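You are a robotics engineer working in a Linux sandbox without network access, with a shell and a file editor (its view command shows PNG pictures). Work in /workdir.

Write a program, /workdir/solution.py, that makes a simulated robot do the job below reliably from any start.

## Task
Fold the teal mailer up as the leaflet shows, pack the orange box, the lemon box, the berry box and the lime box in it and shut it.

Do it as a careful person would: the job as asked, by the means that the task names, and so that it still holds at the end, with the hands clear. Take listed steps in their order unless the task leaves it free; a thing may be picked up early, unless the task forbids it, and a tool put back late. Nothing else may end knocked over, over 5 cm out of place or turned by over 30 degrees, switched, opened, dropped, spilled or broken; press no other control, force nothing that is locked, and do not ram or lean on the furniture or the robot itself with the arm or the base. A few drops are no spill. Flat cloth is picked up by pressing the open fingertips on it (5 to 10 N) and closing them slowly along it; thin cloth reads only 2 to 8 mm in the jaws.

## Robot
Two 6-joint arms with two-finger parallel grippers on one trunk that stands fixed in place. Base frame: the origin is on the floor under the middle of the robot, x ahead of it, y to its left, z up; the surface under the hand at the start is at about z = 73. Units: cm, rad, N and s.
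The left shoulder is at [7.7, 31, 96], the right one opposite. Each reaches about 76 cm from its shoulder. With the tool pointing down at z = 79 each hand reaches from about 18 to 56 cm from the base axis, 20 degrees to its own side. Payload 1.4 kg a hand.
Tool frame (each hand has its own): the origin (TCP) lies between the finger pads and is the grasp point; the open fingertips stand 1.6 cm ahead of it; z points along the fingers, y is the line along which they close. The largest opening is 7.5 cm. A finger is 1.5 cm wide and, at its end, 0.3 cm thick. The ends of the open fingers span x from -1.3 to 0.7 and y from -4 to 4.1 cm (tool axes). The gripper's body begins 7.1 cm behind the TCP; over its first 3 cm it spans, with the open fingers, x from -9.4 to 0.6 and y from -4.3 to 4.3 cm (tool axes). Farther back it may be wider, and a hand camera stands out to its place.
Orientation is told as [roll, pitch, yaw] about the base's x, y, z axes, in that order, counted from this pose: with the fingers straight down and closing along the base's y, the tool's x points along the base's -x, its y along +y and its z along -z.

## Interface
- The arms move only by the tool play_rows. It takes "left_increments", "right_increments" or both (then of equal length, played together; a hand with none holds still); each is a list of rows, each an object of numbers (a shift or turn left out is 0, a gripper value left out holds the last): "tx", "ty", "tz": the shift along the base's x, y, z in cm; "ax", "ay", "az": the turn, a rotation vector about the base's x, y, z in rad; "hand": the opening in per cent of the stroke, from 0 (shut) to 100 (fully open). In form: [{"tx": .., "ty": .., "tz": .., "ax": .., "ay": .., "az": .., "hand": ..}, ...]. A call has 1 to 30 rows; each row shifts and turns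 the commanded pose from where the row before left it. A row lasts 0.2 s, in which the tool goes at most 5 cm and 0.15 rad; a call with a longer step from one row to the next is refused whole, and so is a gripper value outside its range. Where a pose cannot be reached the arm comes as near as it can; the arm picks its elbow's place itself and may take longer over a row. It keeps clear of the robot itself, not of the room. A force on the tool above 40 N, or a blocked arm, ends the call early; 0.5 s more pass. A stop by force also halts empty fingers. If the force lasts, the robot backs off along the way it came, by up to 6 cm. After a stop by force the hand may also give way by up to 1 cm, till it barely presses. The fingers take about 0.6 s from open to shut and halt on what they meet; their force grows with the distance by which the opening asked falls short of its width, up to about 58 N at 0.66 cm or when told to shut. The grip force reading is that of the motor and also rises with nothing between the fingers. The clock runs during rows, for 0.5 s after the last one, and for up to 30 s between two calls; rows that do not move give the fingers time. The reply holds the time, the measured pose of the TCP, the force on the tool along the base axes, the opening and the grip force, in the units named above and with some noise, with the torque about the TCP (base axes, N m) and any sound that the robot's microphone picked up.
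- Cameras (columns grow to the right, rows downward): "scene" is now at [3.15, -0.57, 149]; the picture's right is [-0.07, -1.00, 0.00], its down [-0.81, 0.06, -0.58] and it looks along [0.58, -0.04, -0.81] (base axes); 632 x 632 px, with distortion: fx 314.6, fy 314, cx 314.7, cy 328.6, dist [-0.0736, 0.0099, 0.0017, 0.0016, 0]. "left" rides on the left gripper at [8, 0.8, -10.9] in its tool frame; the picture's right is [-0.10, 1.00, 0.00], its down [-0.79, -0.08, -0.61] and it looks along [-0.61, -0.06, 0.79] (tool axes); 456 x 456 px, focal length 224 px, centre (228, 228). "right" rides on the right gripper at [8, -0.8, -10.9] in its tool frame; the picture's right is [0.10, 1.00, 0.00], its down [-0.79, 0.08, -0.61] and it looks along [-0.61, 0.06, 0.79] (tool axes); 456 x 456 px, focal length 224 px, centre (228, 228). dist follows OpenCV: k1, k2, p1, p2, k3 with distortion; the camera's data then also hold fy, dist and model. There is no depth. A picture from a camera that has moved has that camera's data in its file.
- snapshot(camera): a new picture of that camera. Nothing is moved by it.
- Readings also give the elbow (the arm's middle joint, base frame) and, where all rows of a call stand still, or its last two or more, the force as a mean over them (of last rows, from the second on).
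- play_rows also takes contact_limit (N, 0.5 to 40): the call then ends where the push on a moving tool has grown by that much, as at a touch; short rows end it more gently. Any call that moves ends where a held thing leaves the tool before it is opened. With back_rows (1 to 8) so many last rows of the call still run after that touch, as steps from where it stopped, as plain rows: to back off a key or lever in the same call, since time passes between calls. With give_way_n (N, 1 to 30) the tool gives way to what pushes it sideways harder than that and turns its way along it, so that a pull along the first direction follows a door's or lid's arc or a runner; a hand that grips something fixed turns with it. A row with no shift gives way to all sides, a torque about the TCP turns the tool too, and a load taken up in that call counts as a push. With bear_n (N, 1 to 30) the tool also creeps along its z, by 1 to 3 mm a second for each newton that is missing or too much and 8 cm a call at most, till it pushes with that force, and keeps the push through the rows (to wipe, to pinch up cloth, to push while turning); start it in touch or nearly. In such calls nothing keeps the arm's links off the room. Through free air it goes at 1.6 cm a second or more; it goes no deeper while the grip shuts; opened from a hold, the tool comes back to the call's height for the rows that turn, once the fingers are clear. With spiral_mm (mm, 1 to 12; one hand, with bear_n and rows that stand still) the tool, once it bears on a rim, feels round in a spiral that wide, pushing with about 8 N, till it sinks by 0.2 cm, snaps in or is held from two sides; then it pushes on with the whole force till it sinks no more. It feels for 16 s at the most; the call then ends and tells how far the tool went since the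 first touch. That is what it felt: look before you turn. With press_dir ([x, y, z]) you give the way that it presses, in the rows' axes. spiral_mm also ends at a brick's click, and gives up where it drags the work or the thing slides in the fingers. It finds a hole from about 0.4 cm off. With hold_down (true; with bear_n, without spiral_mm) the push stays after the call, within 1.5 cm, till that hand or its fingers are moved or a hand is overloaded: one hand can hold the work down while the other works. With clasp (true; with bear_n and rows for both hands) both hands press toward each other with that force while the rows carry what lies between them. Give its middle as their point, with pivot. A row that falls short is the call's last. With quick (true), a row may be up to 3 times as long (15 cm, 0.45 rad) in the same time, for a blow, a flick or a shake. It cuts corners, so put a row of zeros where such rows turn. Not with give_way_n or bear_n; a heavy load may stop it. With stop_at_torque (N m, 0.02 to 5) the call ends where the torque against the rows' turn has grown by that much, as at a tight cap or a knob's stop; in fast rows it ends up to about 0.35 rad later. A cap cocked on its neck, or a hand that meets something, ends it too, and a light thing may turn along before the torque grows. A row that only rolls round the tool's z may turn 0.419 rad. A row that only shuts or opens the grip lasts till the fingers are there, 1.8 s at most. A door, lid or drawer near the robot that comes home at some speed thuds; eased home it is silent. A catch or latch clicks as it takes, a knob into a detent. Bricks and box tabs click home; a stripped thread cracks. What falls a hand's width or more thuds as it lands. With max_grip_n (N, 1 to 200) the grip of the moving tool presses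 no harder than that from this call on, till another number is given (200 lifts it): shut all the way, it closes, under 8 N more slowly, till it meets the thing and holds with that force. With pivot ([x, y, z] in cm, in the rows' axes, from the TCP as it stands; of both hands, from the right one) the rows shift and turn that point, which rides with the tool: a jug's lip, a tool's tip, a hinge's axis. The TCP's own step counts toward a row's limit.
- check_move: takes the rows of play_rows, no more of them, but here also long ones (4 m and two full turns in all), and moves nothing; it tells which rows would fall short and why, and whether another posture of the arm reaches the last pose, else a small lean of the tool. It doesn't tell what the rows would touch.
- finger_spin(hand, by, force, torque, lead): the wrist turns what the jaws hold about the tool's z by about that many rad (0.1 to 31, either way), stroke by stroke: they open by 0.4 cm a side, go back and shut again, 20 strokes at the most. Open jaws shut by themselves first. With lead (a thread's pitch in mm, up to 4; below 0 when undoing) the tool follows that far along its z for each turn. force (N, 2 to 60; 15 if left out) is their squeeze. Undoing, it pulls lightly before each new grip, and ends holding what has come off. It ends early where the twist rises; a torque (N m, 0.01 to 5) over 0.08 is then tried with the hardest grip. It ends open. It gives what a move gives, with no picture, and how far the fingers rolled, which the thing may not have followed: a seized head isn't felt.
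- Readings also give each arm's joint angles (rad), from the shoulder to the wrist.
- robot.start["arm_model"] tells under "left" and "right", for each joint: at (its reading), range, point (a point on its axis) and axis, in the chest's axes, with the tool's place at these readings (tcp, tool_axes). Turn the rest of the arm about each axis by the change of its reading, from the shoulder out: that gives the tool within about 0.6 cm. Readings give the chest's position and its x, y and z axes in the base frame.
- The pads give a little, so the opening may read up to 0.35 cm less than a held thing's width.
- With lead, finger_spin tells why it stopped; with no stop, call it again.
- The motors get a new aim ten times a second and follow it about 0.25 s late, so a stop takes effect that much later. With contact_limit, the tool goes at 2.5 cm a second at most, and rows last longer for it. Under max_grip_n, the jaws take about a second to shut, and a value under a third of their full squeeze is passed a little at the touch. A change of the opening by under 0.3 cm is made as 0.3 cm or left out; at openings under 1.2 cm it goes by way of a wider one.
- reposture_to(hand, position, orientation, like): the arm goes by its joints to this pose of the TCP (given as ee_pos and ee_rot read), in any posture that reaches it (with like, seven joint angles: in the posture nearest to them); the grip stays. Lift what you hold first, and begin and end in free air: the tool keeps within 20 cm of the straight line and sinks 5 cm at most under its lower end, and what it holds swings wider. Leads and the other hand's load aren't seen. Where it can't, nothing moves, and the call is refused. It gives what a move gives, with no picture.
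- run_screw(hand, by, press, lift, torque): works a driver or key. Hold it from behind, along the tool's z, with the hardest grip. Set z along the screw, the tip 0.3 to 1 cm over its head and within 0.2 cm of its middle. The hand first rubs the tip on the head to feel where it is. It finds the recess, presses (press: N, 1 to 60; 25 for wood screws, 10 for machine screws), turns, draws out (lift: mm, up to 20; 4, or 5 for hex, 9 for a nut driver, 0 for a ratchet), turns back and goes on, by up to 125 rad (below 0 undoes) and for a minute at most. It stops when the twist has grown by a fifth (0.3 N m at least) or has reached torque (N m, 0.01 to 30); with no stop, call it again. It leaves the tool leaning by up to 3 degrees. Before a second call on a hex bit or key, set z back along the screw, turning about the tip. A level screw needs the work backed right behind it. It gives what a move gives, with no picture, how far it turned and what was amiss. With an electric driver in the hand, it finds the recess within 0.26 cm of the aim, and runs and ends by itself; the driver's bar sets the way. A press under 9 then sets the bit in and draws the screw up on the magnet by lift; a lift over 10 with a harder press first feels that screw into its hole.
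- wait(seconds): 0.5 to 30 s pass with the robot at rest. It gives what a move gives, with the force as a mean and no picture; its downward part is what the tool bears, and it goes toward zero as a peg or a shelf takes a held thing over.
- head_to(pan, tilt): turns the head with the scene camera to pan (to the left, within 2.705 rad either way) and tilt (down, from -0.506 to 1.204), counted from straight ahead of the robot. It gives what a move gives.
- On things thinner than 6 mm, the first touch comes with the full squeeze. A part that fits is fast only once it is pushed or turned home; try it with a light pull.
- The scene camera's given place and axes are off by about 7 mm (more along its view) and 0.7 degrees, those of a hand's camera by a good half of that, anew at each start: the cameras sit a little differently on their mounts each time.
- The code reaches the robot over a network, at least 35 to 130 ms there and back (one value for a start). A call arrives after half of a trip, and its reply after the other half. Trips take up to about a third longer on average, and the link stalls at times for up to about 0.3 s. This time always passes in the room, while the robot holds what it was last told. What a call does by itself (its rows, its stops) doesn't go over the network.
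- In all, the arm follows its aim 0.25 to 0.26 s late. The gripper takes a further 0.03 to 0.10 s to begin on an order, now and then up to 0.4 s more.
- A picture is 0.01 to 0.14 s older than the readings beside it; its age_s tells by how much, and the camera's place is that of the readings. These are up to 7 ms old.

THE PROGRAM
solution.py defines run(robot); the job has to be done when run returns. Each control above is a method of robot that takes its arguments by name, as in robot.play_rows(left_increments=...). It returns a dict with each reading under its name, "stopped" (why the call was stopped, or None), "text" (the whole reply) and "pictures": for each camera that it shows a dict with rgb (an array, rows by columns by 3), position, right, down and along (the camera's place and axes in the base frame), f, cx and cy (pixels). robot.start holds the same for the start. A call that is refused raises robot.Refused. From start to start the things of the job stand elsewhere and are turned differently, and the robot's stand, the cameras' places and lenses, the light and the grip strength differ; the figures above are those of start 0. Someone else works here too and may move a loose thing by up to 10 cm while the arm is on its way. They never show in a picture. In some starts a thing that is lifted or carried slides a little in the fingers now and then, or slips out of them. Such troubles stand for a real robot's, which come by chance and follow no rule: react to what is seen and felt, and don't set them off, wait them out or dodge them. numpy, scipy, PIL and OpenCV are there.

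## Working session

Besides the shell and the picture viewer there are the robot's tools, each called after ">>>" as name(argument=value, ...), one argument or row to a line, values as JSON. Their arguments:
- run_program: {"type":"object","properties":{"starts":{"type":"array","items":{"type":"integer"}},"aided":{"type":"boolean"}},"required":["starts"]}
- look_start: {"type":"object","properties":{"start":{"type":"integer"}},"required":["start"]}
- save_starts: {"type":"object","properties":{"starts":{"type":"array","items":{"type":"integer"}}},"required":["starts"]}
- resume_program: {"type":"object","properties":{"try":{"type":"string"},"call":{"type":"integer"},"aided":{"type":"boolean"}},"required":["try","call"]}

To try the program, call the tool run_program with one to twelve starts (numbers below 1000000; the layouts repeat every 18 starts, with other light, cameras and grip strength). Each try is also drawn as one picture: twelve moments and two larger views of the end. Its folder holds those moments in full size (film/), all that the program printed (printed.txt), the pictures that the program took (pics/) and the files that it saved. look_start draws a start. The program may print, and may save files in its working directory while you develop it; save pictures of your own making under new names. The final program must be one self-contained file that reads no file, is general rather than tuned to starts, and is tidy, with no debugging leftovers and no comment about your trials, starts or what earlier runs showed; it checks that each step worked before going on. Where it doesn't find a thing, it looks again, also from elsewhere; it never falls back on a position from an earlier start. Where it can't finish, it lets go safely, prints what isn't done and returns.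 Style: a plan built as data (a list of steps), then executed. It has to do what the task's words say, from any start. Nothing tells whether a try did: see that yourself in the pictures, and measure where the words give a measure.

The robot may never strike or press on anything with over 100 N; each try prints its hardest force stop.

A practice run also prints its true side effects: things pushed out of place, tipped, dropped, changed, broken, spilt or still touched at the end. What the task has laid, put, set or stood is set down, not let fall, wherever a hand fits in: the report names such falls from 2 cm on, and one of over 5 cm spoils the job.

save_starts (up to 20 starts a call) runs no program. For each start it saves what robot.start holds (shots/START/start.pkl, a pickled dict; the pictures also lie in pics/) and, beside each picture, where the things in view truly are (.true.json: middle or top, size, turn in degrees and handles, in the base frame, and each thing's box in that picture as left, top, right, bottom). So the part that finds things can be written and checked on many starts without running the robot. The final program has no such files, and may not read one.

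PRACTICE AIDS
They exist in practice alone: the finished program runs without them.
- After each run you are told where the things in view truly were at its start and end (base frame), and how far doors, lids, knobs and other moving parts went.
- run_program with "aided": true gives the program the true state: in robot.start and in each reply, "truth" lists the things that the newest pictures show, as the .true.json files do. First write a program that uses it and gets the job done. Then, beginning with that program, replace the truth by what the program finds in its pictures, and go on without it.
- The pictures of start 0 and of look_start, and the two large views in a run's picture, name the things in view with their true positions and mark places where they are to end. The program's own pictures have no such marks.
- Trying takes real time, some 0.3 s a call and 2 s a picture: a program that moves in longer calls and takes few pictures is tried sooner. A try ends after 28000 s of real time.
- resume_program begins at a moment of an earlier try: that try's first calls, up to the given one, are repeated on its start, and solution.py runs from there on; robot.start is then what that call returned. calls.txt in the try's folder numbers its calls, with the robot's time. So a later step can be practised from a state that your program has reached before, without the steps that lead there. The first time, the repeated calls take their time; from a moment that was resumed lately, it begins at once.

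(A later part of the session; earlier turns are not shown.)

```bash
cd /workdir; cat src/e_job.py
```

```text
# ---------------------------------------------------------------- poses at the mailer

OTHER = {"left": "right", "right": "left"}
CENTRE = np.array([0.0, 6.0, 0.15])     # middle of the flat blank's upper face
FOLLOW = 0.8                            # share of the fingers' way that a blank dragged by them goes
GAP = 7.8                               # between the open fingertips

# Where a hand holds the card down: spot (u, v), stance, opening, force.
ON_FLOOR_FRONT = ((6, -3), (0, 38, 33, 90), 0, 15)
ON_FLOOR_BACK = ((6, 1.5), (0, 35, 12, 90), 0, 15)
ON_FLOOR_INSIDE = ((3.3, 0), (-90, 34, 16, 180), 0, 14)
ON_SIDE_FLAP = ((17.3, 0), (0, 38, 0, 90), STROKE, 22)

# Ways of a fingertip along a panel's outer face: crease angle, u, v, clearance, stance.
UNDER_LID = [(0, 8.6, 14.5, 0, -90, 0, 55, 180), (15, 8.3, 14.5, 0, -90, 0, 58, 180),
             (50, 8.3, 14, 0, -90, 0, 60, 180), (80, 8.3, 13.5, 0.1, -90, -5, 55, 180),
             (100, 8.3, 13, 0.1, -90, -5, 50, 180), (125, 8.3, 13, 0, -90, 0, 45, 180)]
BEHIND_BACK = [(62, 5, 11, 1.2, -90, -14, 60, 180), (90, 5, 11, 0.4, -90, -5, 55, 180),
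               (125, 5, 11, 0.2, -90, 0, 45, 180), (151, 5, 11, 0.1, -90, 10, 35, 180)]
BEHIND_FRONT = [(15, 5.5, -9.5, 0.75, 0, 35, 28, 90), (45, 5.5, -9.2, 0.7, 0, 35, 28, 90),
                (65, 5.5, -8.9, 0.45, 0, 35, 25, 90), (90, 5.5, -8.7, 0.35, 0, 35, 20, 90),
                (130, 5.5, -8.7, 0.3, 0, 35, 15, 90), (156, 5.5, -8.8, 0.2, 0, 35, 15, 90)]
BEHIND_EAR = {
    "back": [(-22, 11.6, 5.9, 0.5, 187, -31, 8, -90), (0, 11.6, 5.9, 0.4, 187, -31, 8, -90),
             (25, 11.6, 6.2, 0.4, 187, -31, -8, -90), (60, 11.6, 6.5, 0.3, 187, -29, -27, -90),
             (90, 11.6, 6.3, 0.3, 187, -27, -31, -90), (136, 11.6, 5.7, 0.4, 187, -24, -31, -90)],
    "front": [(-22, 11.6, -5.9, 0.5, 187, -24, 22, 90), (0, 11.6, -5.9, 0.4, 187, -24, 22, 90),
              (25, 11.6, -6.2, 0.4, 187, -24, 18, 90), (60, 11.6, -6.5, 0.3, 187, -24, 10, 90),
              (90, 11.6, -6.3, 0.3, 187, -24, 5, 90), (136, 11.6, -5.7, 0.4, 187, -24, 0, 90)]}
BEHIND_WALL = {"front": [(angle, 6, -8.6, 0.3, 0, 35, 20, 90) for angle in (55, 94)],
               "back": [(angle, 5.5, 8.9, 0.3, -90, -5, 55, 180) for angle in (55, 94)]}

# Rolling a side over: outer wall's angle, inner wall's angle to it, way along the inner wall, clearance,
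# pitch, lean, and room between the second finger and the outer wall (jaws shut where it is below 0).
ROLL = [(3, 22, 1.9, 0.5, 0, 50, -9), (20, 32, 2.1, 0.35, 0, 50, -9), (50, 42, 2.6, 0.25, 8, 54, -9),
        (78, 55, 3.0, 0.15, 22, 52, -9), (81, 58, 3.05, 0.14, 24, 49, 0.6), (93, 72, 3.3, 0.1, 34, 36, 0.6),
        (92, 95, 3.3, 0.1, 38, 18, 0.1), (90, 125, 3.5, 0.1, 38, 3, 0), (90, 150, 3.9, 0.05, 38, 0, 0),
        (90, 162, 3.9, 0, 38, 0, 0)]


def stays(angle):
    """The angle that a crease springs back to from this one."""
    return 0.6 * (angle - 15)


def outside(mailer, side, panel, u, v, clear):
    """A point off a panel's outer face and the direction into that face, as the hand on that side sees them."""
    rot, shift = mailer.frames()[panel]
    mirror = np.array([SIDES[side], 1, 1])
    point = mailer.local(rot @ (np.array([u, v, -clear]) * mirror) + shift)
    return point * mirror, rot[:, 2] @ mailer.axes * mirror


def arc(mailer, side, panel, keys, first, last, stiffness=0.0):
    """Poses of a fingertip that follows a panel from one crease angle to another.

    It leans on the panel as hard as a crease of that stiffness (N cm per degree) pushes back.
    """
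    keys, poses, (_, crease, axis, _) = np.array(keys, float), [], PANELS[panel]
    for angle in np.linspace(first, last, 2 + int(abs(last - first) / 5)):
        u, v, clear, *stance = (np.interp(angle, keys[:, 0], column) for column in keys.T[1:])
        point, inward = outside(mailer.but({panel: angle}), side, panel, u, v, clear)
        point[2] = max(point[2], 0.4)
        lever = np.linalg.norm(np.cross([SIDES[side] * u, v, 0] - crease, axis))
        push = stiffness * max(angle - max(mailer[panel], stays(angle)), 0) / lever
        poses.append(Stance(mailer, side, *stance).at(point, push * inward, opening=0, pace=0.8))
    return poses


def roll_pose(mailer, side, outer, fold, along, clear, pitch, lean, room):
    """One finger on the inner side wall; the other one, once the jaws are open, outside the outer wall."""
    folded = mailer.but({f"{side} outer": outer, f"{side} rim": fold / 2, f"{side} inner": fold / 2})
    point, inward = outside(folded, side, f"{side} inner", 13.76 + along, -1.0, clear)
    point[2] = max(point[2], 0.3)
    gap = 0 if room < 0 else (SIDE_U + 0.1 + room - point[0]) / np.cos(np.radians(lean))
    return Stance(mailer, side, -90, pitch, lean, 180).at(point, inward * min(0.9, 0.3 + outer / 120), gap, 0.7, -gap / 2)


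def flap_grip(mailer, side, panel, opening=0, pitch=45):
    """The jaws on both faces of a wing, or of the tuck flap."""
    upright = mailer.but({"back": 90, "lid": 0, panel: 0})
    u, height, pitch = (4.8, 16.66, 41) if panel == "tuck" else (LID_U + 2.1, 10.6, pitch)
    pose = Stance(upright, side, 0, pitch).at([u, HALF_V, height])
    (rot0, shift0), (rot, shift) = upright.frames()[panel], mailer.frames()[panel]
    return Pose(rot @ rot0.T @ (pose.tip - shift0) + shift, rot @ rot0.T @ pose.axes, opening=opening)


def straddle(mailer, side, panel, spot, stance, clear=0.1, least=0.0, force=0.0):
    """One finger at a spot on the outer face of a wing or the tuck flap, the other one on the lid."""
    stance = Stance(mailer, side, *stance)
    if panel != "tuck":
        stance.corner = -stance.corner
    point, _ = outside(mailer, side, panel, *spot, clear)
    rot, shift = mailer.frames()["lid"]
    gap = ((shift - stance.origin - stance.frame @ point) @ rot[:, 2] - 0.1) / (stance.across @ rot[:, 2])
    gap = max(gap, least)
    return stance.at(point, force * unit([0, HALF_V, WALL - 2] - point * [0, 1, 1]), gap, 0.7, -gap / 2)


def over_wing(mailer, side, wing, lid, clear=0.15, least=0.0):
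    folded, stance = mailer.but({f"{side} wing": wing, "lid": lid}), (20, 42, np.clip(lid + 10, 10, 52), 90)
    return straddle(folded, side, f"{side} wing", (LID_U + 2.7, 17.2 - lid / 60), stance, clear, least)


def over_tuck(mailer, lid, tuck, along=3.1, **options):
    return straddle(mailer.but({"lid": lid, "tuck": tuck}), "right", "tuck", (1.5, 19.47 + along), (0, 45, 32, 90), **options)


def on_lid(mailer, lid, u, force=0.0):
    point, inward = outside(mailer.but({"lid": lid}), "left", "lid", u, 17.4, 0.15)
    return Stance(mailer, "left", 0, 51).at(point, force * inward, 0, 0.6)


def on_side_wall(mailer, side, opening=0):
    return Stance(mailer, side, -90, 43).at([EAR_U, -1.8, 3.4], opening=opening)


def box_grip(bottom, axes, pitch, height=0.8):
    """The jaws across a box with this middle of its underside and these axes, the camera toward its x."""
    hand = axes @ tool_axes(0, pitch)
    return Pose(bottom + axes @ [0.4, 0, height] - 0.55 * min(pitch / 10, 1) * hand[:, 0], hand)


# ---------------------------------------------------------------- folding

class Folder(Watcher):
    """Slides the mailer about and folds its creases."""

    def approach(self, paths, **options):
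        """Swing hands to the first poses of their paths, see that the mailer is still there, and go on."""
        self.rig.move_both({side: [path[0].swung()] for side, path in paths.items()}, **options)
        if not self.touching:
            self.confirm()
        self.touching |= set(paths)
        self.rig.move_both({side: path[1:] for side, path in paths.items()})
        self.rig.settle(*paths)

    def withdraw(self, *sides, opening=None):
        """Ease off, back the hands out along their fingers and take them to their lookouts."""
        goals = {side: self.rig.arms[side].goal for side in sides}
        self.rig.move_both({side: [goal.shifted(0, opening=opening)] * (3 if opening else 1)
                            + [goal.shifted(0.4 * UP), goal.shifted(0.4 * UP).backed(8)] for side, goal in goals.items()})
        self.touching -= set(sides)
        self.look_out(*sides)

    @contextmanager
    def holding(self, side, spot, stance, opening, force):
        """Keep the card down with one hand."""
        stance, spot = Stance(self.mailer, side, *stance), np.r_[spot, 0.15]
        self.approach({side: [stance.at(spot, opening=opening).backed(8), stance.at(spot + UP)]})
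        self.rig.move(side, stance.at(spot, -2 * UP, pace=0.4), stance.at(spot, -force * UP))
        yield
        self.withdraw(side)

    def stroke(self, goal, spots):
        """Press fingertips on these spots of the card and slide it toward a goal; it follows only in part."""
        mailer, ways = self.mailer, {}
        centre, swing = mailer.place(CENTRE), wrap(goal["yaw"] - mailer["yaw"])
        for side, spot in spots.items():
            way = [centre + t * (goal.place(CENTRE) - centre) + about(UP, t * swing) @ (mailer.place(spot) - centre)
                   for t in np.linspace(0, 1 / FOLLOW, 7)]
            axes = self.rig.arms[side].easy_axes(way) if mailer["back"] < 10 else Stance(mailer, side, 0, 38).axes
            ways[side] = [Pose(point - (0.55 * axes[:, 0] if axes[2, 0] < -0.1 else 0), axes, opening=0) for point in way]
        self.approach({side: [way[0].shifted(7 * UP, opening=0), way[0].shifted(UP)] for side, way in ways.items()})
        self.rig.move_together({side: (
            [way[0].shifted(0, -2 * UP, pace=0.4), way[0].shifted(0, -8 * UP)],
            [b.shifted(0, -8 * UP + 3.5 * unit(b.tip - a.tip), pace=1.0) for a, b in zip(way, way[1:])],
            [way[-1].shifted(0, -8 * UP), way[-1], way[-1].shifted(7 * UP)]) for side, way in ways.items()})
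        self.touching.clear()

    def slide(self, place):
        """Take the mailer one stroke nearer to one of its working places."""
        mailer, final = self.mailer, self.table.places[place]
        if mailer["right outer"] > 45:
            self.approach({"right": [on_side_wall(mailer, "right", 3.5).backed(7), on_side_wall(mailer, "right", 3.5)]})
            self.rig.move("right", *[on_side_wall(mailer, "right")] * 6, max_grip_n=15)
            self.rig.move("right", on_side_wall(final, "right").shifted(0, pace=0.7))
            self.rig.settle("right")
            self.withdraw("right", opening=3)
            goal = final
        else:
            goal = next_stop(mailer, final)
            swing, shift = wrap(goal["yaw"] - mailer["yaw"]), goal.place(CENTRE) - mailer.place(CENTRE)
            if mailer["back"] > 10:
                spots = {side: np.array([16.8 * sign, 0, 0.15]) for side, sign in SIDES.items()}
            elif np.linalg.norm(shift) > 4:
                side = "left" if (mailer.place(CENTRE) + shift / 2)[1] > 0 else "right"
                near = mailer.local([34, -6 * SIDES[side], TABLE_Z] - shift) - CENTRE
                spots = {side: CENTRE + near * [1, 1, 0] * min(1, 5 / np.linalg.norm(near))}
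            else:
                across = about(UP, -90 - mailer["yaw"] - swing / FOLLOW / 2)[:, 0]
                spots = {side: CENTRE + min(11, on_card(sign * across) - 1.5) * sign * across for side, sign in SIDES.items()}
            self.stroke(goal, spots)
        self.mailer = mailer.but({key: goal[key] for key in PLACE})

    def lift_edge(self, side, panel, crease, way, length, least=8, target=45):
        """Raise a flat panel's edge: one finger stands on the card, the other one carries the edge round it.

        crease is the point (u, v) of the crease to work at, way the direction (degrees) from there to the edge.
        """
        rig, arm, first = self.rig, self.rig.arms[side], np.clip(self.mailer[panel], 0, 15)
        out, gap, press = about(UP, way)[:, 0], GAP - 0.8, 14
        behind = gap - length * np.cos(np.radians(first))
        anchor, rate = np.r_[crease, 0.1] - behind * out, length / (length + behind)

        def pose(roll, gap, force, share=0.0, opening=None, lift=0.0, pace=2.0):
            """The hand rolled about the standing finger; the other one takes a share of the force."""
            along = np.cos(np.radians(roll - 1.2)) * out + np.sin(np.radians(roll - 1.2)) * UP
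            stance = Stance(self.mailer, side, 0 if way else -90, max(pitch, np.interp(roll, (5, 25), (0, 28))), roll - 1.2, way)
            return stance.at(anchor + lift * UP + share * gap * along, -force * UP, opening, pace, out.sum() * gap * (share - 0.5))

        for pitch in range(least, 40, 4):
            if arm.reaches(pose(roll, GAP, 0, lift=lift) for roll in (0, 10, 20, 30) for lift in (0, 6)):
                break
        self.approach({side: [pose(0, GAP, 0, opening=STROKE, lift=6), pose(0, GAP, 0, lift=0.7)]}, max_grip_n=9)
        rig.move(side, pose(0, GAP, 2, 0.5, pace=0.3), pose(0, GAP, press / 2, 0.3), pose(0, GAP, press, 0.3))
        rig.move(side, *[pose(0, gap, press, 0.3, gap - 2.8)] * 7)
        for angles in np.array_split(np.arange(first + 3, target + 1, 3.0), 3):
            path = []
            for angle in angles:
                roll = rate * (angle - first)
                gap = behind * np.cos(np.radians(roll)) + length * np.cos(np.radians(angle - roll))
                path.append(pose(roll, gap, min(press + roll, 21), 0, gap - 2.8))
            rig.move(side, *path, holding=True)
            if arm.opening < gap - 2.2:
                break
        else:
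            rig.wait(4)
        roll = min(roll, rate * max(stays(target) - first, 0))
        rig.move(side, pose(roll, gap, press), pose(roll, GAP, 6, 0, STROKE), pose(roll, GAP, 3), pose(roll, GAP, 0, lift=0.5),
                 pose(roll, GAP, 0, lift=4), pose(0, GAP, 0, lift=6))
        self.touching.clear()

    def sweep(self, side, panel, keys, stiffness, dwell, entry, mailer=None):
        """Push a panel past its place, let the crease set, and ease it back; entry lists offsets to come in by."""
        mailer, frame = mailer or self.mailer, Stance(self.mailer, side).frame
        top = keys[-1][0]
        way = arc(mailer, side, panel, keys, max(keys[0][0], mailer[panel] - 20), top, stiffness)
        self.approach({side: [way[0].shifted(frame @ offset, opening=0) for offset in entry]})
        self.rig.move(side, *way)
        self.rig.wait(dwell)
        way = arc(mailer, side, panel, keys, top, max(keys[0][0], stays(top) - 8))
        self.rig.move(side, *way, *(way[-1].shifted(frame @ offset) for offset in entry[::-1]))

    def raise_back(self):
        """Slip a finger in under the raised wing and bring up the back wall by the lid."""
        stance = Stance(self.mailer, "right", -90, 0, 55, 180)
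        with self.holding("left", *ON_FLOOR_FRONT):
            self.approach({"right": [stance.at([14.5, 14.5, 6], opening=0), stance.at([13.5, 14.5, 1])]})
            self.rig.move("right", stance.at([13.5, 14.5, 0.25], -UP, pace=0.4), stance.at([11, 14.5, 0.25], -UP, pace=0.6),
                          *arc(self.mailer, "right", "back", UNDER_LID, 0, 125, 0.15))
            self.rig.wait(6)
            self.rig.move("right", *arc(self.mailer, "right", "back", UNDER_LID, 125, 56))
            self.withdraw("right")

    def crease_back(self):
        with self.holding("left", *ON_SIDE_FLAP):
            self.sweep("right", "back", BEHIND_BACK, 0.15, 10, [(10, 1, 5), (4, 0.5, 1)])
            self.look_out("right")

    def crease_front(self):
        with self.holding("left", *ON_FLOOR_BACK):
            self.sweep("right", "front", BEHIND_FRONT, 0.15, 10, [(0, -1.8, 6), (0, -1.5, 0)])
            self.look_out("right")

    def crease_ears(self, side):
        with self.holding(OTHER[side], *ON_SIDE_FLAP):
            for wall, keys in BEHIND_EAR.items():
                ear = f"{side} {wall} ear"
                if self.mailer[ear] < EAR_STANDS:
                    self.sweep(side, ear, keys, 0.045, 7, [(5.5, 0, 6.5), (2.5, 0, 1.5)], self.mailer.but({wall: 88}))
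            self.look_out(side)

    def right_wall(self, wall):
        """Push a wall that leans outward upright again."""
        way = arc(self.mailer, "right", wall, BEHIND_WALL[wall], 58, 94, 0.15)
        self.approach({"right": [way[0].backed(7), way[0]]})
        self.rig.move("right", *way)
        self.rig.wait(3)
        self.rig.move("right", *arc(self.mailer, "right", wall, BEHIND_WALL[wall], 94, 60))
        self.withdraw("right")

    def take_flaps(self, flaps, **options):
        """Shut the jaws lightly on wings or the tuck flap."""
        grips = {side: flap_grip(self.mailer, side, panel, 4, **options) for side, panel in flaps.items()}
        self.approach({side: [grip.backed(6), grip] for side, grip in grips.items()})
        self.rig.move_both({side: [grip.shifted(0, opening=0)] * 6 for side, grip in grips.items()}, max_grip_n=8)

    def flatten_wing(self, side):
        wing = f"{side} wing"
        grips = [flap_grip(self.mailer.but({wing: angle, "back": back}), side, wing, pitch=40)
                 for angle, back in ((0, 85), (-20, 91), (0, 88))]
        self.take_flaps({side: wing}, pitch=40)
        self.rig.move(side, *grips[:2])
        self.rig.wait(4)
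        self.rig.move(side, grips[2])
        self.withdraw(side, opening=3)

    def latch_side(self, side):
        """Roll a side wall up and over the ears, squeeze it flat and press its tabs into the floor."""
        rig, mailer = self.rig, self.mailer
        low, top = Stance(mailer, side, -90, 0, 50, 180), Stance(mailer, side)
        with self.holding(OTHER[side], *ON_FLOOR_INSIDE):
            self.approach({side: [low.at([21.5, -1, 6], opening=0), low.at([20.5, -1, 1])]}, max_grip_n=10)
            rig.move(side, low.at([20, -1, 0.3], -0.5 * UP, pace=0.4), low.at([17, -1, 0.3], -0.5 * UP, pace=0.6))
            for first, last in zip(ROLL, ROLL[1:]):
                keys = [last] if first[-1] < 0 <= last[-1] else np.linspace(first, last, 6)[1:]
                rig.move(side, *(roll_pose(mailer, side, *key) for key in keys))
            _, v, height = mailer.local(rig.arms[side].pose.tip)
            squeeze = Pose(mailer.place([EAR_U * SIDES[side], v, height]), rig.arms[side].goal.axes)
            for grip, down in ((22, -3), (6, 9)):
                rig.move(side, *[squeeze.shifted(0, -down * UP, opening=0)] * 6, max_grip_n=grip)
            rig.move(side, squeeze, *[squeeze.shifted(0, opening=2.5)] * 3, squeeze.backed(7))
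            rim = np.array([7.75, 0, 5.25])
            self.approach({side: [top.at(rim + 4 * UP, opening=0), top.at(rim + UP)]})
            rig.move(side, top.at(rim, -2 * UP, pace=0.4), *[top.at(rim, -10 * UP)] * 3)
            self.withdraw(side)

    def crease_wings(self):
        """Take both wings and fold them in turn, so that each hand steadies the mailer for the other."""
        rig, last = self.rig, [self.mailer[f"{side} wing"] for side in SIDES]
        self.take_flaps({side: f"{side} wing" for side in SIDES})
        for angles in ((45, 45), (45, 110), (45, 62), (110, 50), (62, 62)):
            rig.move_both({side: [flap_grip(self.mailer.but({f"{side} wing": angle}), side, f"{side} wing")
                                  for angle in np.linspace(start, end, 8)[1:]] for side, start, end in zip(SIDES, last, angles)})
            if max(angles) > 100:
                rig.wait(6)
            last = angles
        self.withdraw(*SIDES, opening=3)

    def crease_tuck(self):
        rig, mailer = self.rig, self.mailer

        def grips(first, last):
            return [flap_grip(mailer.but({"lid": lid, "tuck": tuck}), "right", "tuck") for lid, tuck in np.linspace(first, last, 10)]

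        self.approach({"left": [on_side_wall(mailer, "left", 3).backed(6), on_side_wall(mailer, "left", 3)]})
        rig.move("left", *[on_side_wall(mailer, "left")] * 6, max_grip_n=15)
        self.take_flaps({"right": "tuck"})
        rig.move("right", *grips((mailer["lid"], mailer["tuck"]), (-25, 97)))
        rig.wait(8)
        rig.move("right", *grips((-25, 97), (-5, 60))[::3])
        self.withdraw("right", opening=3)
        self.withdraw("left", opening=3)

    def lower_lid(self):
        """Squeeze the wings in, bring the lid down till they are inside, and press it on so that it stays half shut."""
        rig, mailer, lid = self.rig, self.mailer, self.mailer["lid"]
        aside = {side: mailer.axes[:, 0] * 5 * sign for side, sign in SIDES.items()}
        first = {side: over_wing(mailer, side, mailer[f"{side} wing"], lid, 0.9, 3.8) for side in SIDES}
        self.approach({side: [pose.shifted(aside[side] + UP, opening=pose.opening), pose] for side, pose in first.items()})
        rig.move_both({side: [over_wing(mailer, side, wing, lid, 0.1, 3.3) for wing in np.linspace(mailer[f"{side} wing"], 101, 6)]
                       for side in SIDES})
        rig.move_both({side: [over_wing(mailer, side, 101, angle) for angle in np.linspace(lid, 53, 9)[1:]] for side in SIDES})
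        away = {side: over_wing(mailer, side, 88, 50, 0.5, 3.5) for side in SIDES}
        leave = {side: [pose, pose.shifted(aside[side] + 3 * UP), pose.shifted(aside[side] + 9 * UP)] for side, pose in away.items()}
        rig.move("left", *leave["left"])
        rig.move("left", on_lid(mailer, 50, 5).shifted(4 * UP, opening=0), on_lid(mailer, 45, 5), on_lid(mailer, 54, 5, 1))
        rig.move("right", *leave["right"])
        self.look_out("right")
        rig.move("left", on_lid(mailer, 62, 5, 1), on_lid(mailer, 69, 5, 1))
        rig.wait(3)
        rig.move("left", *(on_lid(mailer, angle, 5) for angle in (60, 48, 38)))
        self.withdraw("left")

    def tuck_in(self):
        """With one hand behind the mailer, bend the tuck flap back and lead it down behind the front wall."""
        rig, mailer, arm = self.rig, self.mailer, self.rig.arms["right"]
        lid, tuck, stop = mailer["lid"], mailer["tuck"], Stance(mailer, "left", 22, 54)
        behind = [stop.at([10, 7.5, 9], opening=0), stop.at([4, 7, 3.6]), stop.at([-0.7, 6.5, 3.4])]
        self.approach({"left": behind})
        rig.move("left", stop.at([-0.7, 5.3, 3.4], pace=0.5))
        first = over_tuck(mailer, lid, tuck, clear=0.6, least=5.5)
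        self.approach({"right": [first.shifted(mailer.axes @ [5, 0, 6], opening=first.opening), first.shifted(3 * UP), first]})
        rig.move("right", *(over_tuck(mailer, np.interp(angle, (tuck, 124), (lid, 54)), angle,
                                      least=np.interp(angle, (85, 110), (5, 0)), force=min((angle - tuck) / 30, 1.9))
                            for angle in np.linspace(tuck, 124, 8)))
        extra = -UP
        for angles in ((58, 122), (63, 119), (67, 116), (71, 112), (73, 109)):
            pose = over_tuck(mailer, *angles, force=1.7)
            pose.force[:3] += extra
            rig.move("right", pose)
            extra = np.clip(extra + 1.3 * (pose.tip - arm.pose.tip), -3, 3)
        pose = over_tuck(mailer, 73, 100, along=2.6)
        rig.move("right", pose.shifted(0, extra * UP, pose.opening), pose.shifted(0, extra * UP, pose.opening + 1.5))
        self.withdraw("right")
        rig.move("left", *behind[::-1])
        self.touching.clear()

    def press_lid(self):
        mailer = self.mailer
        first = on_lid(mailer, mailer["lid"] - 8, 0)
        self.approach({"left": [first.shifted(6 * UP, opening=0), first]})
        self.rig.move("left", *(on_lid(mailer, max(lid, mailer["lid"]), 0, force) for lid, force in ((76, 1), (83, 2), (90, 4), (90, 6))))
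        self.rig.wait(5)
        self.rig.move("left", on_lid(mailer, 90, 0), on_lid(mailer, 90, 0).shifted(7 * UP))
        self.touching.clear()


def on_card(direction):
    """How far the flat blank reaches from its middle in a direction."""
    outlines = [outline[:, :2].astype(np.float32) for *_, outline in PANELS.values()]
    for reach in np.arange(5, 14, 0.5):
        point = tuple((CENTRE + reach * direction)[:2])
        if max(cv2.pointPolygonTest(outline, point, True) for outline in outlines) < -0.4:
            break
    return reach


def next_stop(mailer, final):
    """Where one stroke is to take the blank: toward its place first, then round."""
    swing, shift = np.clip(wrap(final["yaw"] - mailer["yaw"]), -35, 35), final.place(CENTRE) - mailer.place(CENTRE)
    if np.linalg.norm(shift) > 4 and mailer["back"] < 10:
        swing, shift = 0, shift * min(1, 10 / np.linalg.norm(shift))
    turned = mailer.but({"yaw": mailer["yaw"] + swing})
    x, y, _ = turned.origin + mailer.place(CENTRE) + shift - turned.place(CENTRE)
    return turned.but({"x": x, "y": y})
```

```bash
cd /workdir; cat src/bb_boxes.py; cat dev/lab.py dev/rec.py; cat /tmp/t3.py
```

```text
# ---------------------------------------------------------------- the boxes and the table

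BOX = np.array([8.2, 3.15, 1.8])
LABEL = np.array([7.3, 2.4])
BOXES = ("orange", "lemon", "berry", "lime")
COLOURS = {"wood": (0, 0), "white": (-0.12, 0.46), "teal": (-0.7, 0.45),       # log of red and blue to green, less the wood's
           "orange": (0.42, -0.5), "lemon": (0.03, -0.7), "berry": (0.42, 0.7), "lime": (-0.42, -0.35)}

Box = namedtuple("Box", "bottom axes")          # middle of the underside; x along its length


def colour_maps(view):
    """For each known colour, how likely each pixel is to show it."""
    logs = np.log(view.smooth + 4)
    chroma = logs[..., ::2] - logs[..., 1:2]
    chroma -= np.median(chroma[(view.yellow > WOOD) & (view.smooth.max(2) < 250)], 0)
    distances = np.array([((chroma - np.float32(colour)) ** 2).sum(2) for colour in COLOURS.values()])
    weights = np.exp((distances.min(0) - distances) / 0.06)
    return dict(zip(COLOURS, weights / weights.sum(0)))


def rectangle(size, z, count=12):
    """Points along a level rectangle's border."""
    t = np.linspace(-0.5, 0.5, count)
    ends = np.full(count, 0.5)
    points = np.vstack([np.c_[t, ends], np.c_[t, -ends], np.c_[ends, t][1::2], np.c_[-ends, t][1::2]])
    return np.c_[points * size, np.full(len(points), z)]


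def box_score(view, maps, name, box, blur):
    """How well a picture shows the box's label and colour at this place: about 1 for a clear view."""
    def share(colour, points):
        return view.sample(maps[colour], view.project(points @ box.axes.T + box.bottom)).mean()

    eye = (view.position - box.bottom) @ box.axes
    label = share("white", rectangle(LABEL - blur, BOX[2])) - share("white", rectangle(LABEL + blur, BOX[2]))
    walls = np.vstack([rectangle(BOX[:2], z) for z in (0.3, 0.9, 1.5)])
    facing = ((np.abs(walls[:, :2]) > BOX[:2] / 2 - 0.01) & (np.sign(walls[:, :2]) * eye[:2] > BOX[:2] / 2)).any(1)
    painted = np.vstack([walls[facing], rectangle((LABEL + BOX[:2]) / 2, BOX[2])])
    return (label + share(name, painted) - share(name, rectangle(BOX[:2] + 3.5, BOX[2] / 2))) / 1.5


def fit_box(view, maps, name, placed, spans):
    """The best of the boxes placed(x) for parameters x within their spans, and its score."""
    x, pixel = np.zeros(len(spans)), np.linalg.norm(placed(np.zeros(len(spans))).bottom - view.position) / view.focal[0]
    for zoom in (1, 0.5, 0.2, 0.08):
        for k, span in enumerate(spans):
            tries = x + np.outer(np.linspace(-zoom, zoom, 9), span * np.eye(len(spans))[k])
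            scores = [box_score(view, maps, name, placed(t), max(0.8 * zoom, 2 * pixel, 0.25)) for t in tries]
            x = tries[np.argmax(scores)]
    return placed(x), max(scores)


def fit_lying(view, maps, name, box, reach):
    return fit_box(view, maps, name, lambda x: Box(box.bottom + box.axes @ [x[1], x[0], 0], about(UP, x[2]) @ box.axes),
                   [reach, reach, 10])


def find_boxes(view):
    """The boxes that a picture shows lying on the table."""
    maps, cell = colour_maps(view), 0.35
    xs, ys = np.arange(15, 85, cell), np.arange(-62, 62, cell)
    flat = {colour: view.from_above(maps[colour], xs, ys, TABLE_Z + BOX[2]) for colour in ("white", *BOXES)}
    grid = np.stack(np.meshgrid(*[np.arange(-20, 21) * cell] * 2, indexing="ij"), -1)
    best = {name: (0.0, None) for name in BOXES}
    for yaw in range(0, 180, 10):
        beyond = (np.abs(grid @ about(UP, yaw)[:2, :2]) - LABEL / 2).max(2)
        inside, rim, around = (np.float32(zone / zone.sum()) for zone in (
            beyond < -0.1, (beyond > 0) & (beyond < 0.9), (beyond > 1.8) & (beyond < 2.8)))
        label = np.maximum(cv2.filter2D(flat["white"], -1, inside - rim), 0.05)
        for name in BOXES:
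            score = label * cv2.filter2D(flat[name], -1, rim - around)
            i, j = np.unravel_index(score.argmax(), score.shape)
            if score[i, j] > best[name][0]:
                best[name] = (score[i, j], Box(np.array([xs[i], ys[j], TABLE_Z]), about(UP, yaw)))
    fits = {name: fit_lying(view, maps, name, box, 0.6) for name, (_, box) in best.items() if box}
    return {name: box for name, (box, score) in fits.items() if score > BOX_SHOWS}


BOX_SHOWS = 0.3


class Table:
    """A map of the free table top round the blank, and the places chosen on it to work at."""

    CELL = 0.5
    XS, YS = np.arange(10, 90, CELL), np.arange(-60, 60, CELL)

    def __init__(self, view, mailer, boxes):
        wood = view.from_above(np.float32(view.yellow > WOOD), self.XS, self.YS, TABLE_Z) > 0.5
        light = view.from_above(view.smooth[..., 1], self.XS, self.YS, TABLE_Z)
        seam = cv2.morphologyEx(light, cv2.MORPH_CLOSE, np.ones((1, 7))) > 1.3 * light
        seam = cv2.morphologyEx(np.uint8(seam), cv2.MORPH_OPEN, np.ones((9, 1)))
        things = self.cover([*mailer.outlines().values(), *map(footprint, boxes.values())], 1.5)
        top = cv2.morphologyEx(np.uint8(wood & (seam == 0) | things), cv2.MORPH_OPEN, np.ones((3, 3)))
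        _, parts = cv2.connectedComponents(top, connectivity=4)
        self.top = parts == np.bincount(parts[things]).argmax()
        bare = self.top & ~things
        front = np.percentile(self.XS[bare[:, np.abs(self.YS) < 25].argmax(0)], 25)
        band = (self.XS > front + 3) & (self.XS < front + 30)
        left = np.median(self.YS[::-1][self.top[band, ::-1].argmax(1)])
        self.top &= (self.XS[:, None] >= front) & (self.YS <= left)
        y = np.clip(left - 37, -5, 6)
        ahead = self.top[self.XS > front + 15][:, np.abs(self.YS - y) < 9]
        back = front + 15 + self.CELL * np.percentile(ahead.argmin(0), 20)
        flat = np.clip(min(back - 25.5, max(38, front + 12.5)), 31, 43)
        self.edges = (front, back, left)
        self.places = {name: Mailer({"x": x, "y": y, "yaw": -90.0}) for name, x in (("flat", flat), ("upright", 41.5))}

    def cover(self, polygons, margin):
        """The cells within a margin of these polygons."""
        mask = np.zeros((len(self.XS), len(self.YS)), np.uint8)
        for polygon in polygons:
            cells = (np.asarray(polygon)[:, :2] - [self.XS[0], self.YS[0]]) / self.CELL
            cv2.fillPoly(mask, [np.round(cells[:, ::-1]).astype(np.int32)], 1)
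        return cv2.distanceTransform(1 - mask, cv2.DIST_L2, 3) * self.CELL <= margin


def footprint(box, margin=(0, 0)):
    corners = np.array([[1, 1, 0], [1, -1, 0], [-1, -1, 0], [-1, 1, 0]]) * np.r_[BOX[:2] / 2 + margin, 0]
    return corners @ box.axes.T + box.bottom
import pickle,sys,glob,time,json
for _f in sorted(glob.glob('/workdir/src/[a-y]_*.py')): exec(compile(open(_f).read(),_f,'exec'))
def records(run):
    out=[]
    for d in sorted(glob.glob(f'/workdir/runs/{run}*')):
        try: f=open(d+'/rec.pkl','rb')
        except OSError: continue
        while True:
            try: r=pickle.load(f)
            except EOFError: break
            r['run']=d.split('/')[-1]; out.append(r)
    return out
def view_of(r):
    v=View(r['camera'],dict(r['pic'],rgb=cv2.imdecode(r['png'],1))); v.joints,v.told,v.position,v.axes=r['joints'],r['told'],r['position'],r['axes']; return v
def sheet(ims,cols,path='/tmp/g.png'):
    ims=list(ims); ims+=[ims[0]*0]*(-len(ims)%cols)
    cv2.imwrite(path,np.vstack([np.hstack(ims[i:i+cols]) for i in range(0,len(ims),cols)])[...,::-1])
def overlay(v,m,sc=1):
    im=cv2.resize(v.rgb,None,fx=sc,fy=sc,interpolation=cv2.INTER_CUBIC)
    for O in m.outlines().values():
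        D=np.vstack([np.linspace(a,b,8) for a,b in zip(O,np.roll(O,-1,0))])
        if ((D-v.position)@v.axes[:,2]).min()>1: cv2.polylines(im,[np.round(((v.project(D)+.5)*sc-.5)*16).astype(np.int32)],True,(255,0,0),1,cv2.LINE_AA,4)
    return im


import pickle, time, base64
TRUTH={}; BOXT={}; REC=[]
SHORT={'front wall':'front','back wall':'back','lid':'lid','tuck flap':'tuck'}
for _s in SIDES:
    SHORT.update({f'{_s} front ear':f'{_s} front ear',f'{_s} back ear':f'{_s} back ear',f'{_s} outer wall':f'{_s} outer',f'{_s} wall top':f'{_s} rim',f'{_s} inner wall':f'{_s} inner',f'{_s} lid wing':f'{_s} wing'})
def truth_of(reply):
    v={}
    for t in reply.get('truth') or []:
        if t['name']=='teal mailer': v.update(x=t['centre'][0],y=t['centre'][1],yaw=t['yaw'],tilt=t['tilt'])
        elif t['name'][12:] in SHORT: v[SHORT[t['name'][12:]]]=t['now']
        elif t['name'].endswith(' box'): BOXT[t['name'][:-4]]=(*t['centre'],t['yaw'],t['tilt'])
    return v
def ab(k): return ''.join(w[0] for w in k.split()) if ' ' in k else k
def brief(v): return ' '.join(f'{ab(k)}={x:.{1 if k in "xy" else 0}f}' for k,x in v.items() if abs(x)>=2 or k=='y')
class Counting:
    def __init__(s,robot,n): s.robot,s.n,s.start,s.Refused=robot,n,robot.start,robot.Refused
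    def __getattr__(s,k):
        f=getattr(s.robot,k)
        def g(**kw):
            s.n+=1; r=f(**kw); TRUTH.update(truth_of(r)); s.last=r
            if r.get('stopped') and 'left the tool' not in r['stopped']: print('   STOP',s.n,r['text'][r['text'].find('out of reach'):][:170] if 'reach' in r['stopped'] else r['stopped'][:90])
            if r.get('heard'): print('   heard',r['heard'])
            return r
        return g
TAG=['']
_look=Rig.look
def look(self,camera):
    v=_look(self,camera); p=self.robot.last['pictures'][camera]
    with open('rec.pkl','ab') as f:
        pickle.dump(dict(tag=TAG[0],n=self.robot.n,camera=camera,pic={k:x for k,x in p.items() if k!='rgb'},png=cv2.imencode('.png',p['rgb'])[1],joints=v.joints,told=v.told,
            position=v.position,axes=v.axes,truth=dict(TRUTH),seen=list(truth_of(self.robot.last)),boxes=dict(BOXT),errors=self.errors,
            tool={h:(a.pose.tip,a.pose.axes,a.opening) for h,a in self.arms.items()}),f)
    return v
Rig.look=look
exec(open('/workdir/dev/lab.py').read())
BOX_SHOWS=0
R=records('076'); ims=[]
def err(b,t): 
    d=(b.bottom-[t[0],t[1],73]); return '%.1f,%.1f,%.0f'%(d[0],d[1],wrap(np.degrees(np.arctan2(b.axes[1,0],b.axes[0,0]))-t[3],180))
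for r in R:
    v=view_of(r)
    if r['tag']=='cal':
        t0=time.time(); B=find_boxes(v); maps=colour_maps(v); m,_=find_blank(v); T=Table(v,m,B)
        print('\n',r['run'],*['%s %s s%.2f'%(n[:4],err(b,r['boxes'][n]),box_score(v,maps,n,b,.55)) for n,b in B.items()],T.edges,'%.1f %.1f'%(T.places['flat']['x'],T.places['flat']['y']),'t%.1f'%(time.time()-t0))
        im=v.from_above(v.rgb,T.XS,T.YS,73.); im[~T.top]//=3; ims.append(im[::-1,::-1])
    elif r['tag'].startswith('box') :
        n=r['tag'][4:]; b,s=fit_lying(v,colour_maps(v),n,B[n],1.5); print('  hand',n[:4],((b.bottom-B[n].bottom)[:2]).round(1),'s%.2f'%s,end='')
print()
for s in range(18):
    st=pickle.load(open(f'/workdir/shots/{s}/start.pkl','rb')); v=View('scene',st['pictures']['scene'])
    t=json.load(open(f'/workdir/shots/{s}/pics/000_scene.true.json')); t={x['name'][:-4]:(*x['centre'],x['yaw']) for x in [x for x in t.values() if isinstance(x,list) and x and isinstance(x[0],dict)][0] if x['name'].endswith(' box')}
    B=find_boxes(v); maps=colour_maps(v); print(s,*['%s%s %.2f'%(n[:2],'' if n in t and np.linalg.norm(b.bottom[:2]-t[n][:2])<2.2 else '!',box_score(v,maps,n,b,.55)) for n,b in B.items()],end=' | ')
sheet(ims,6)
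```

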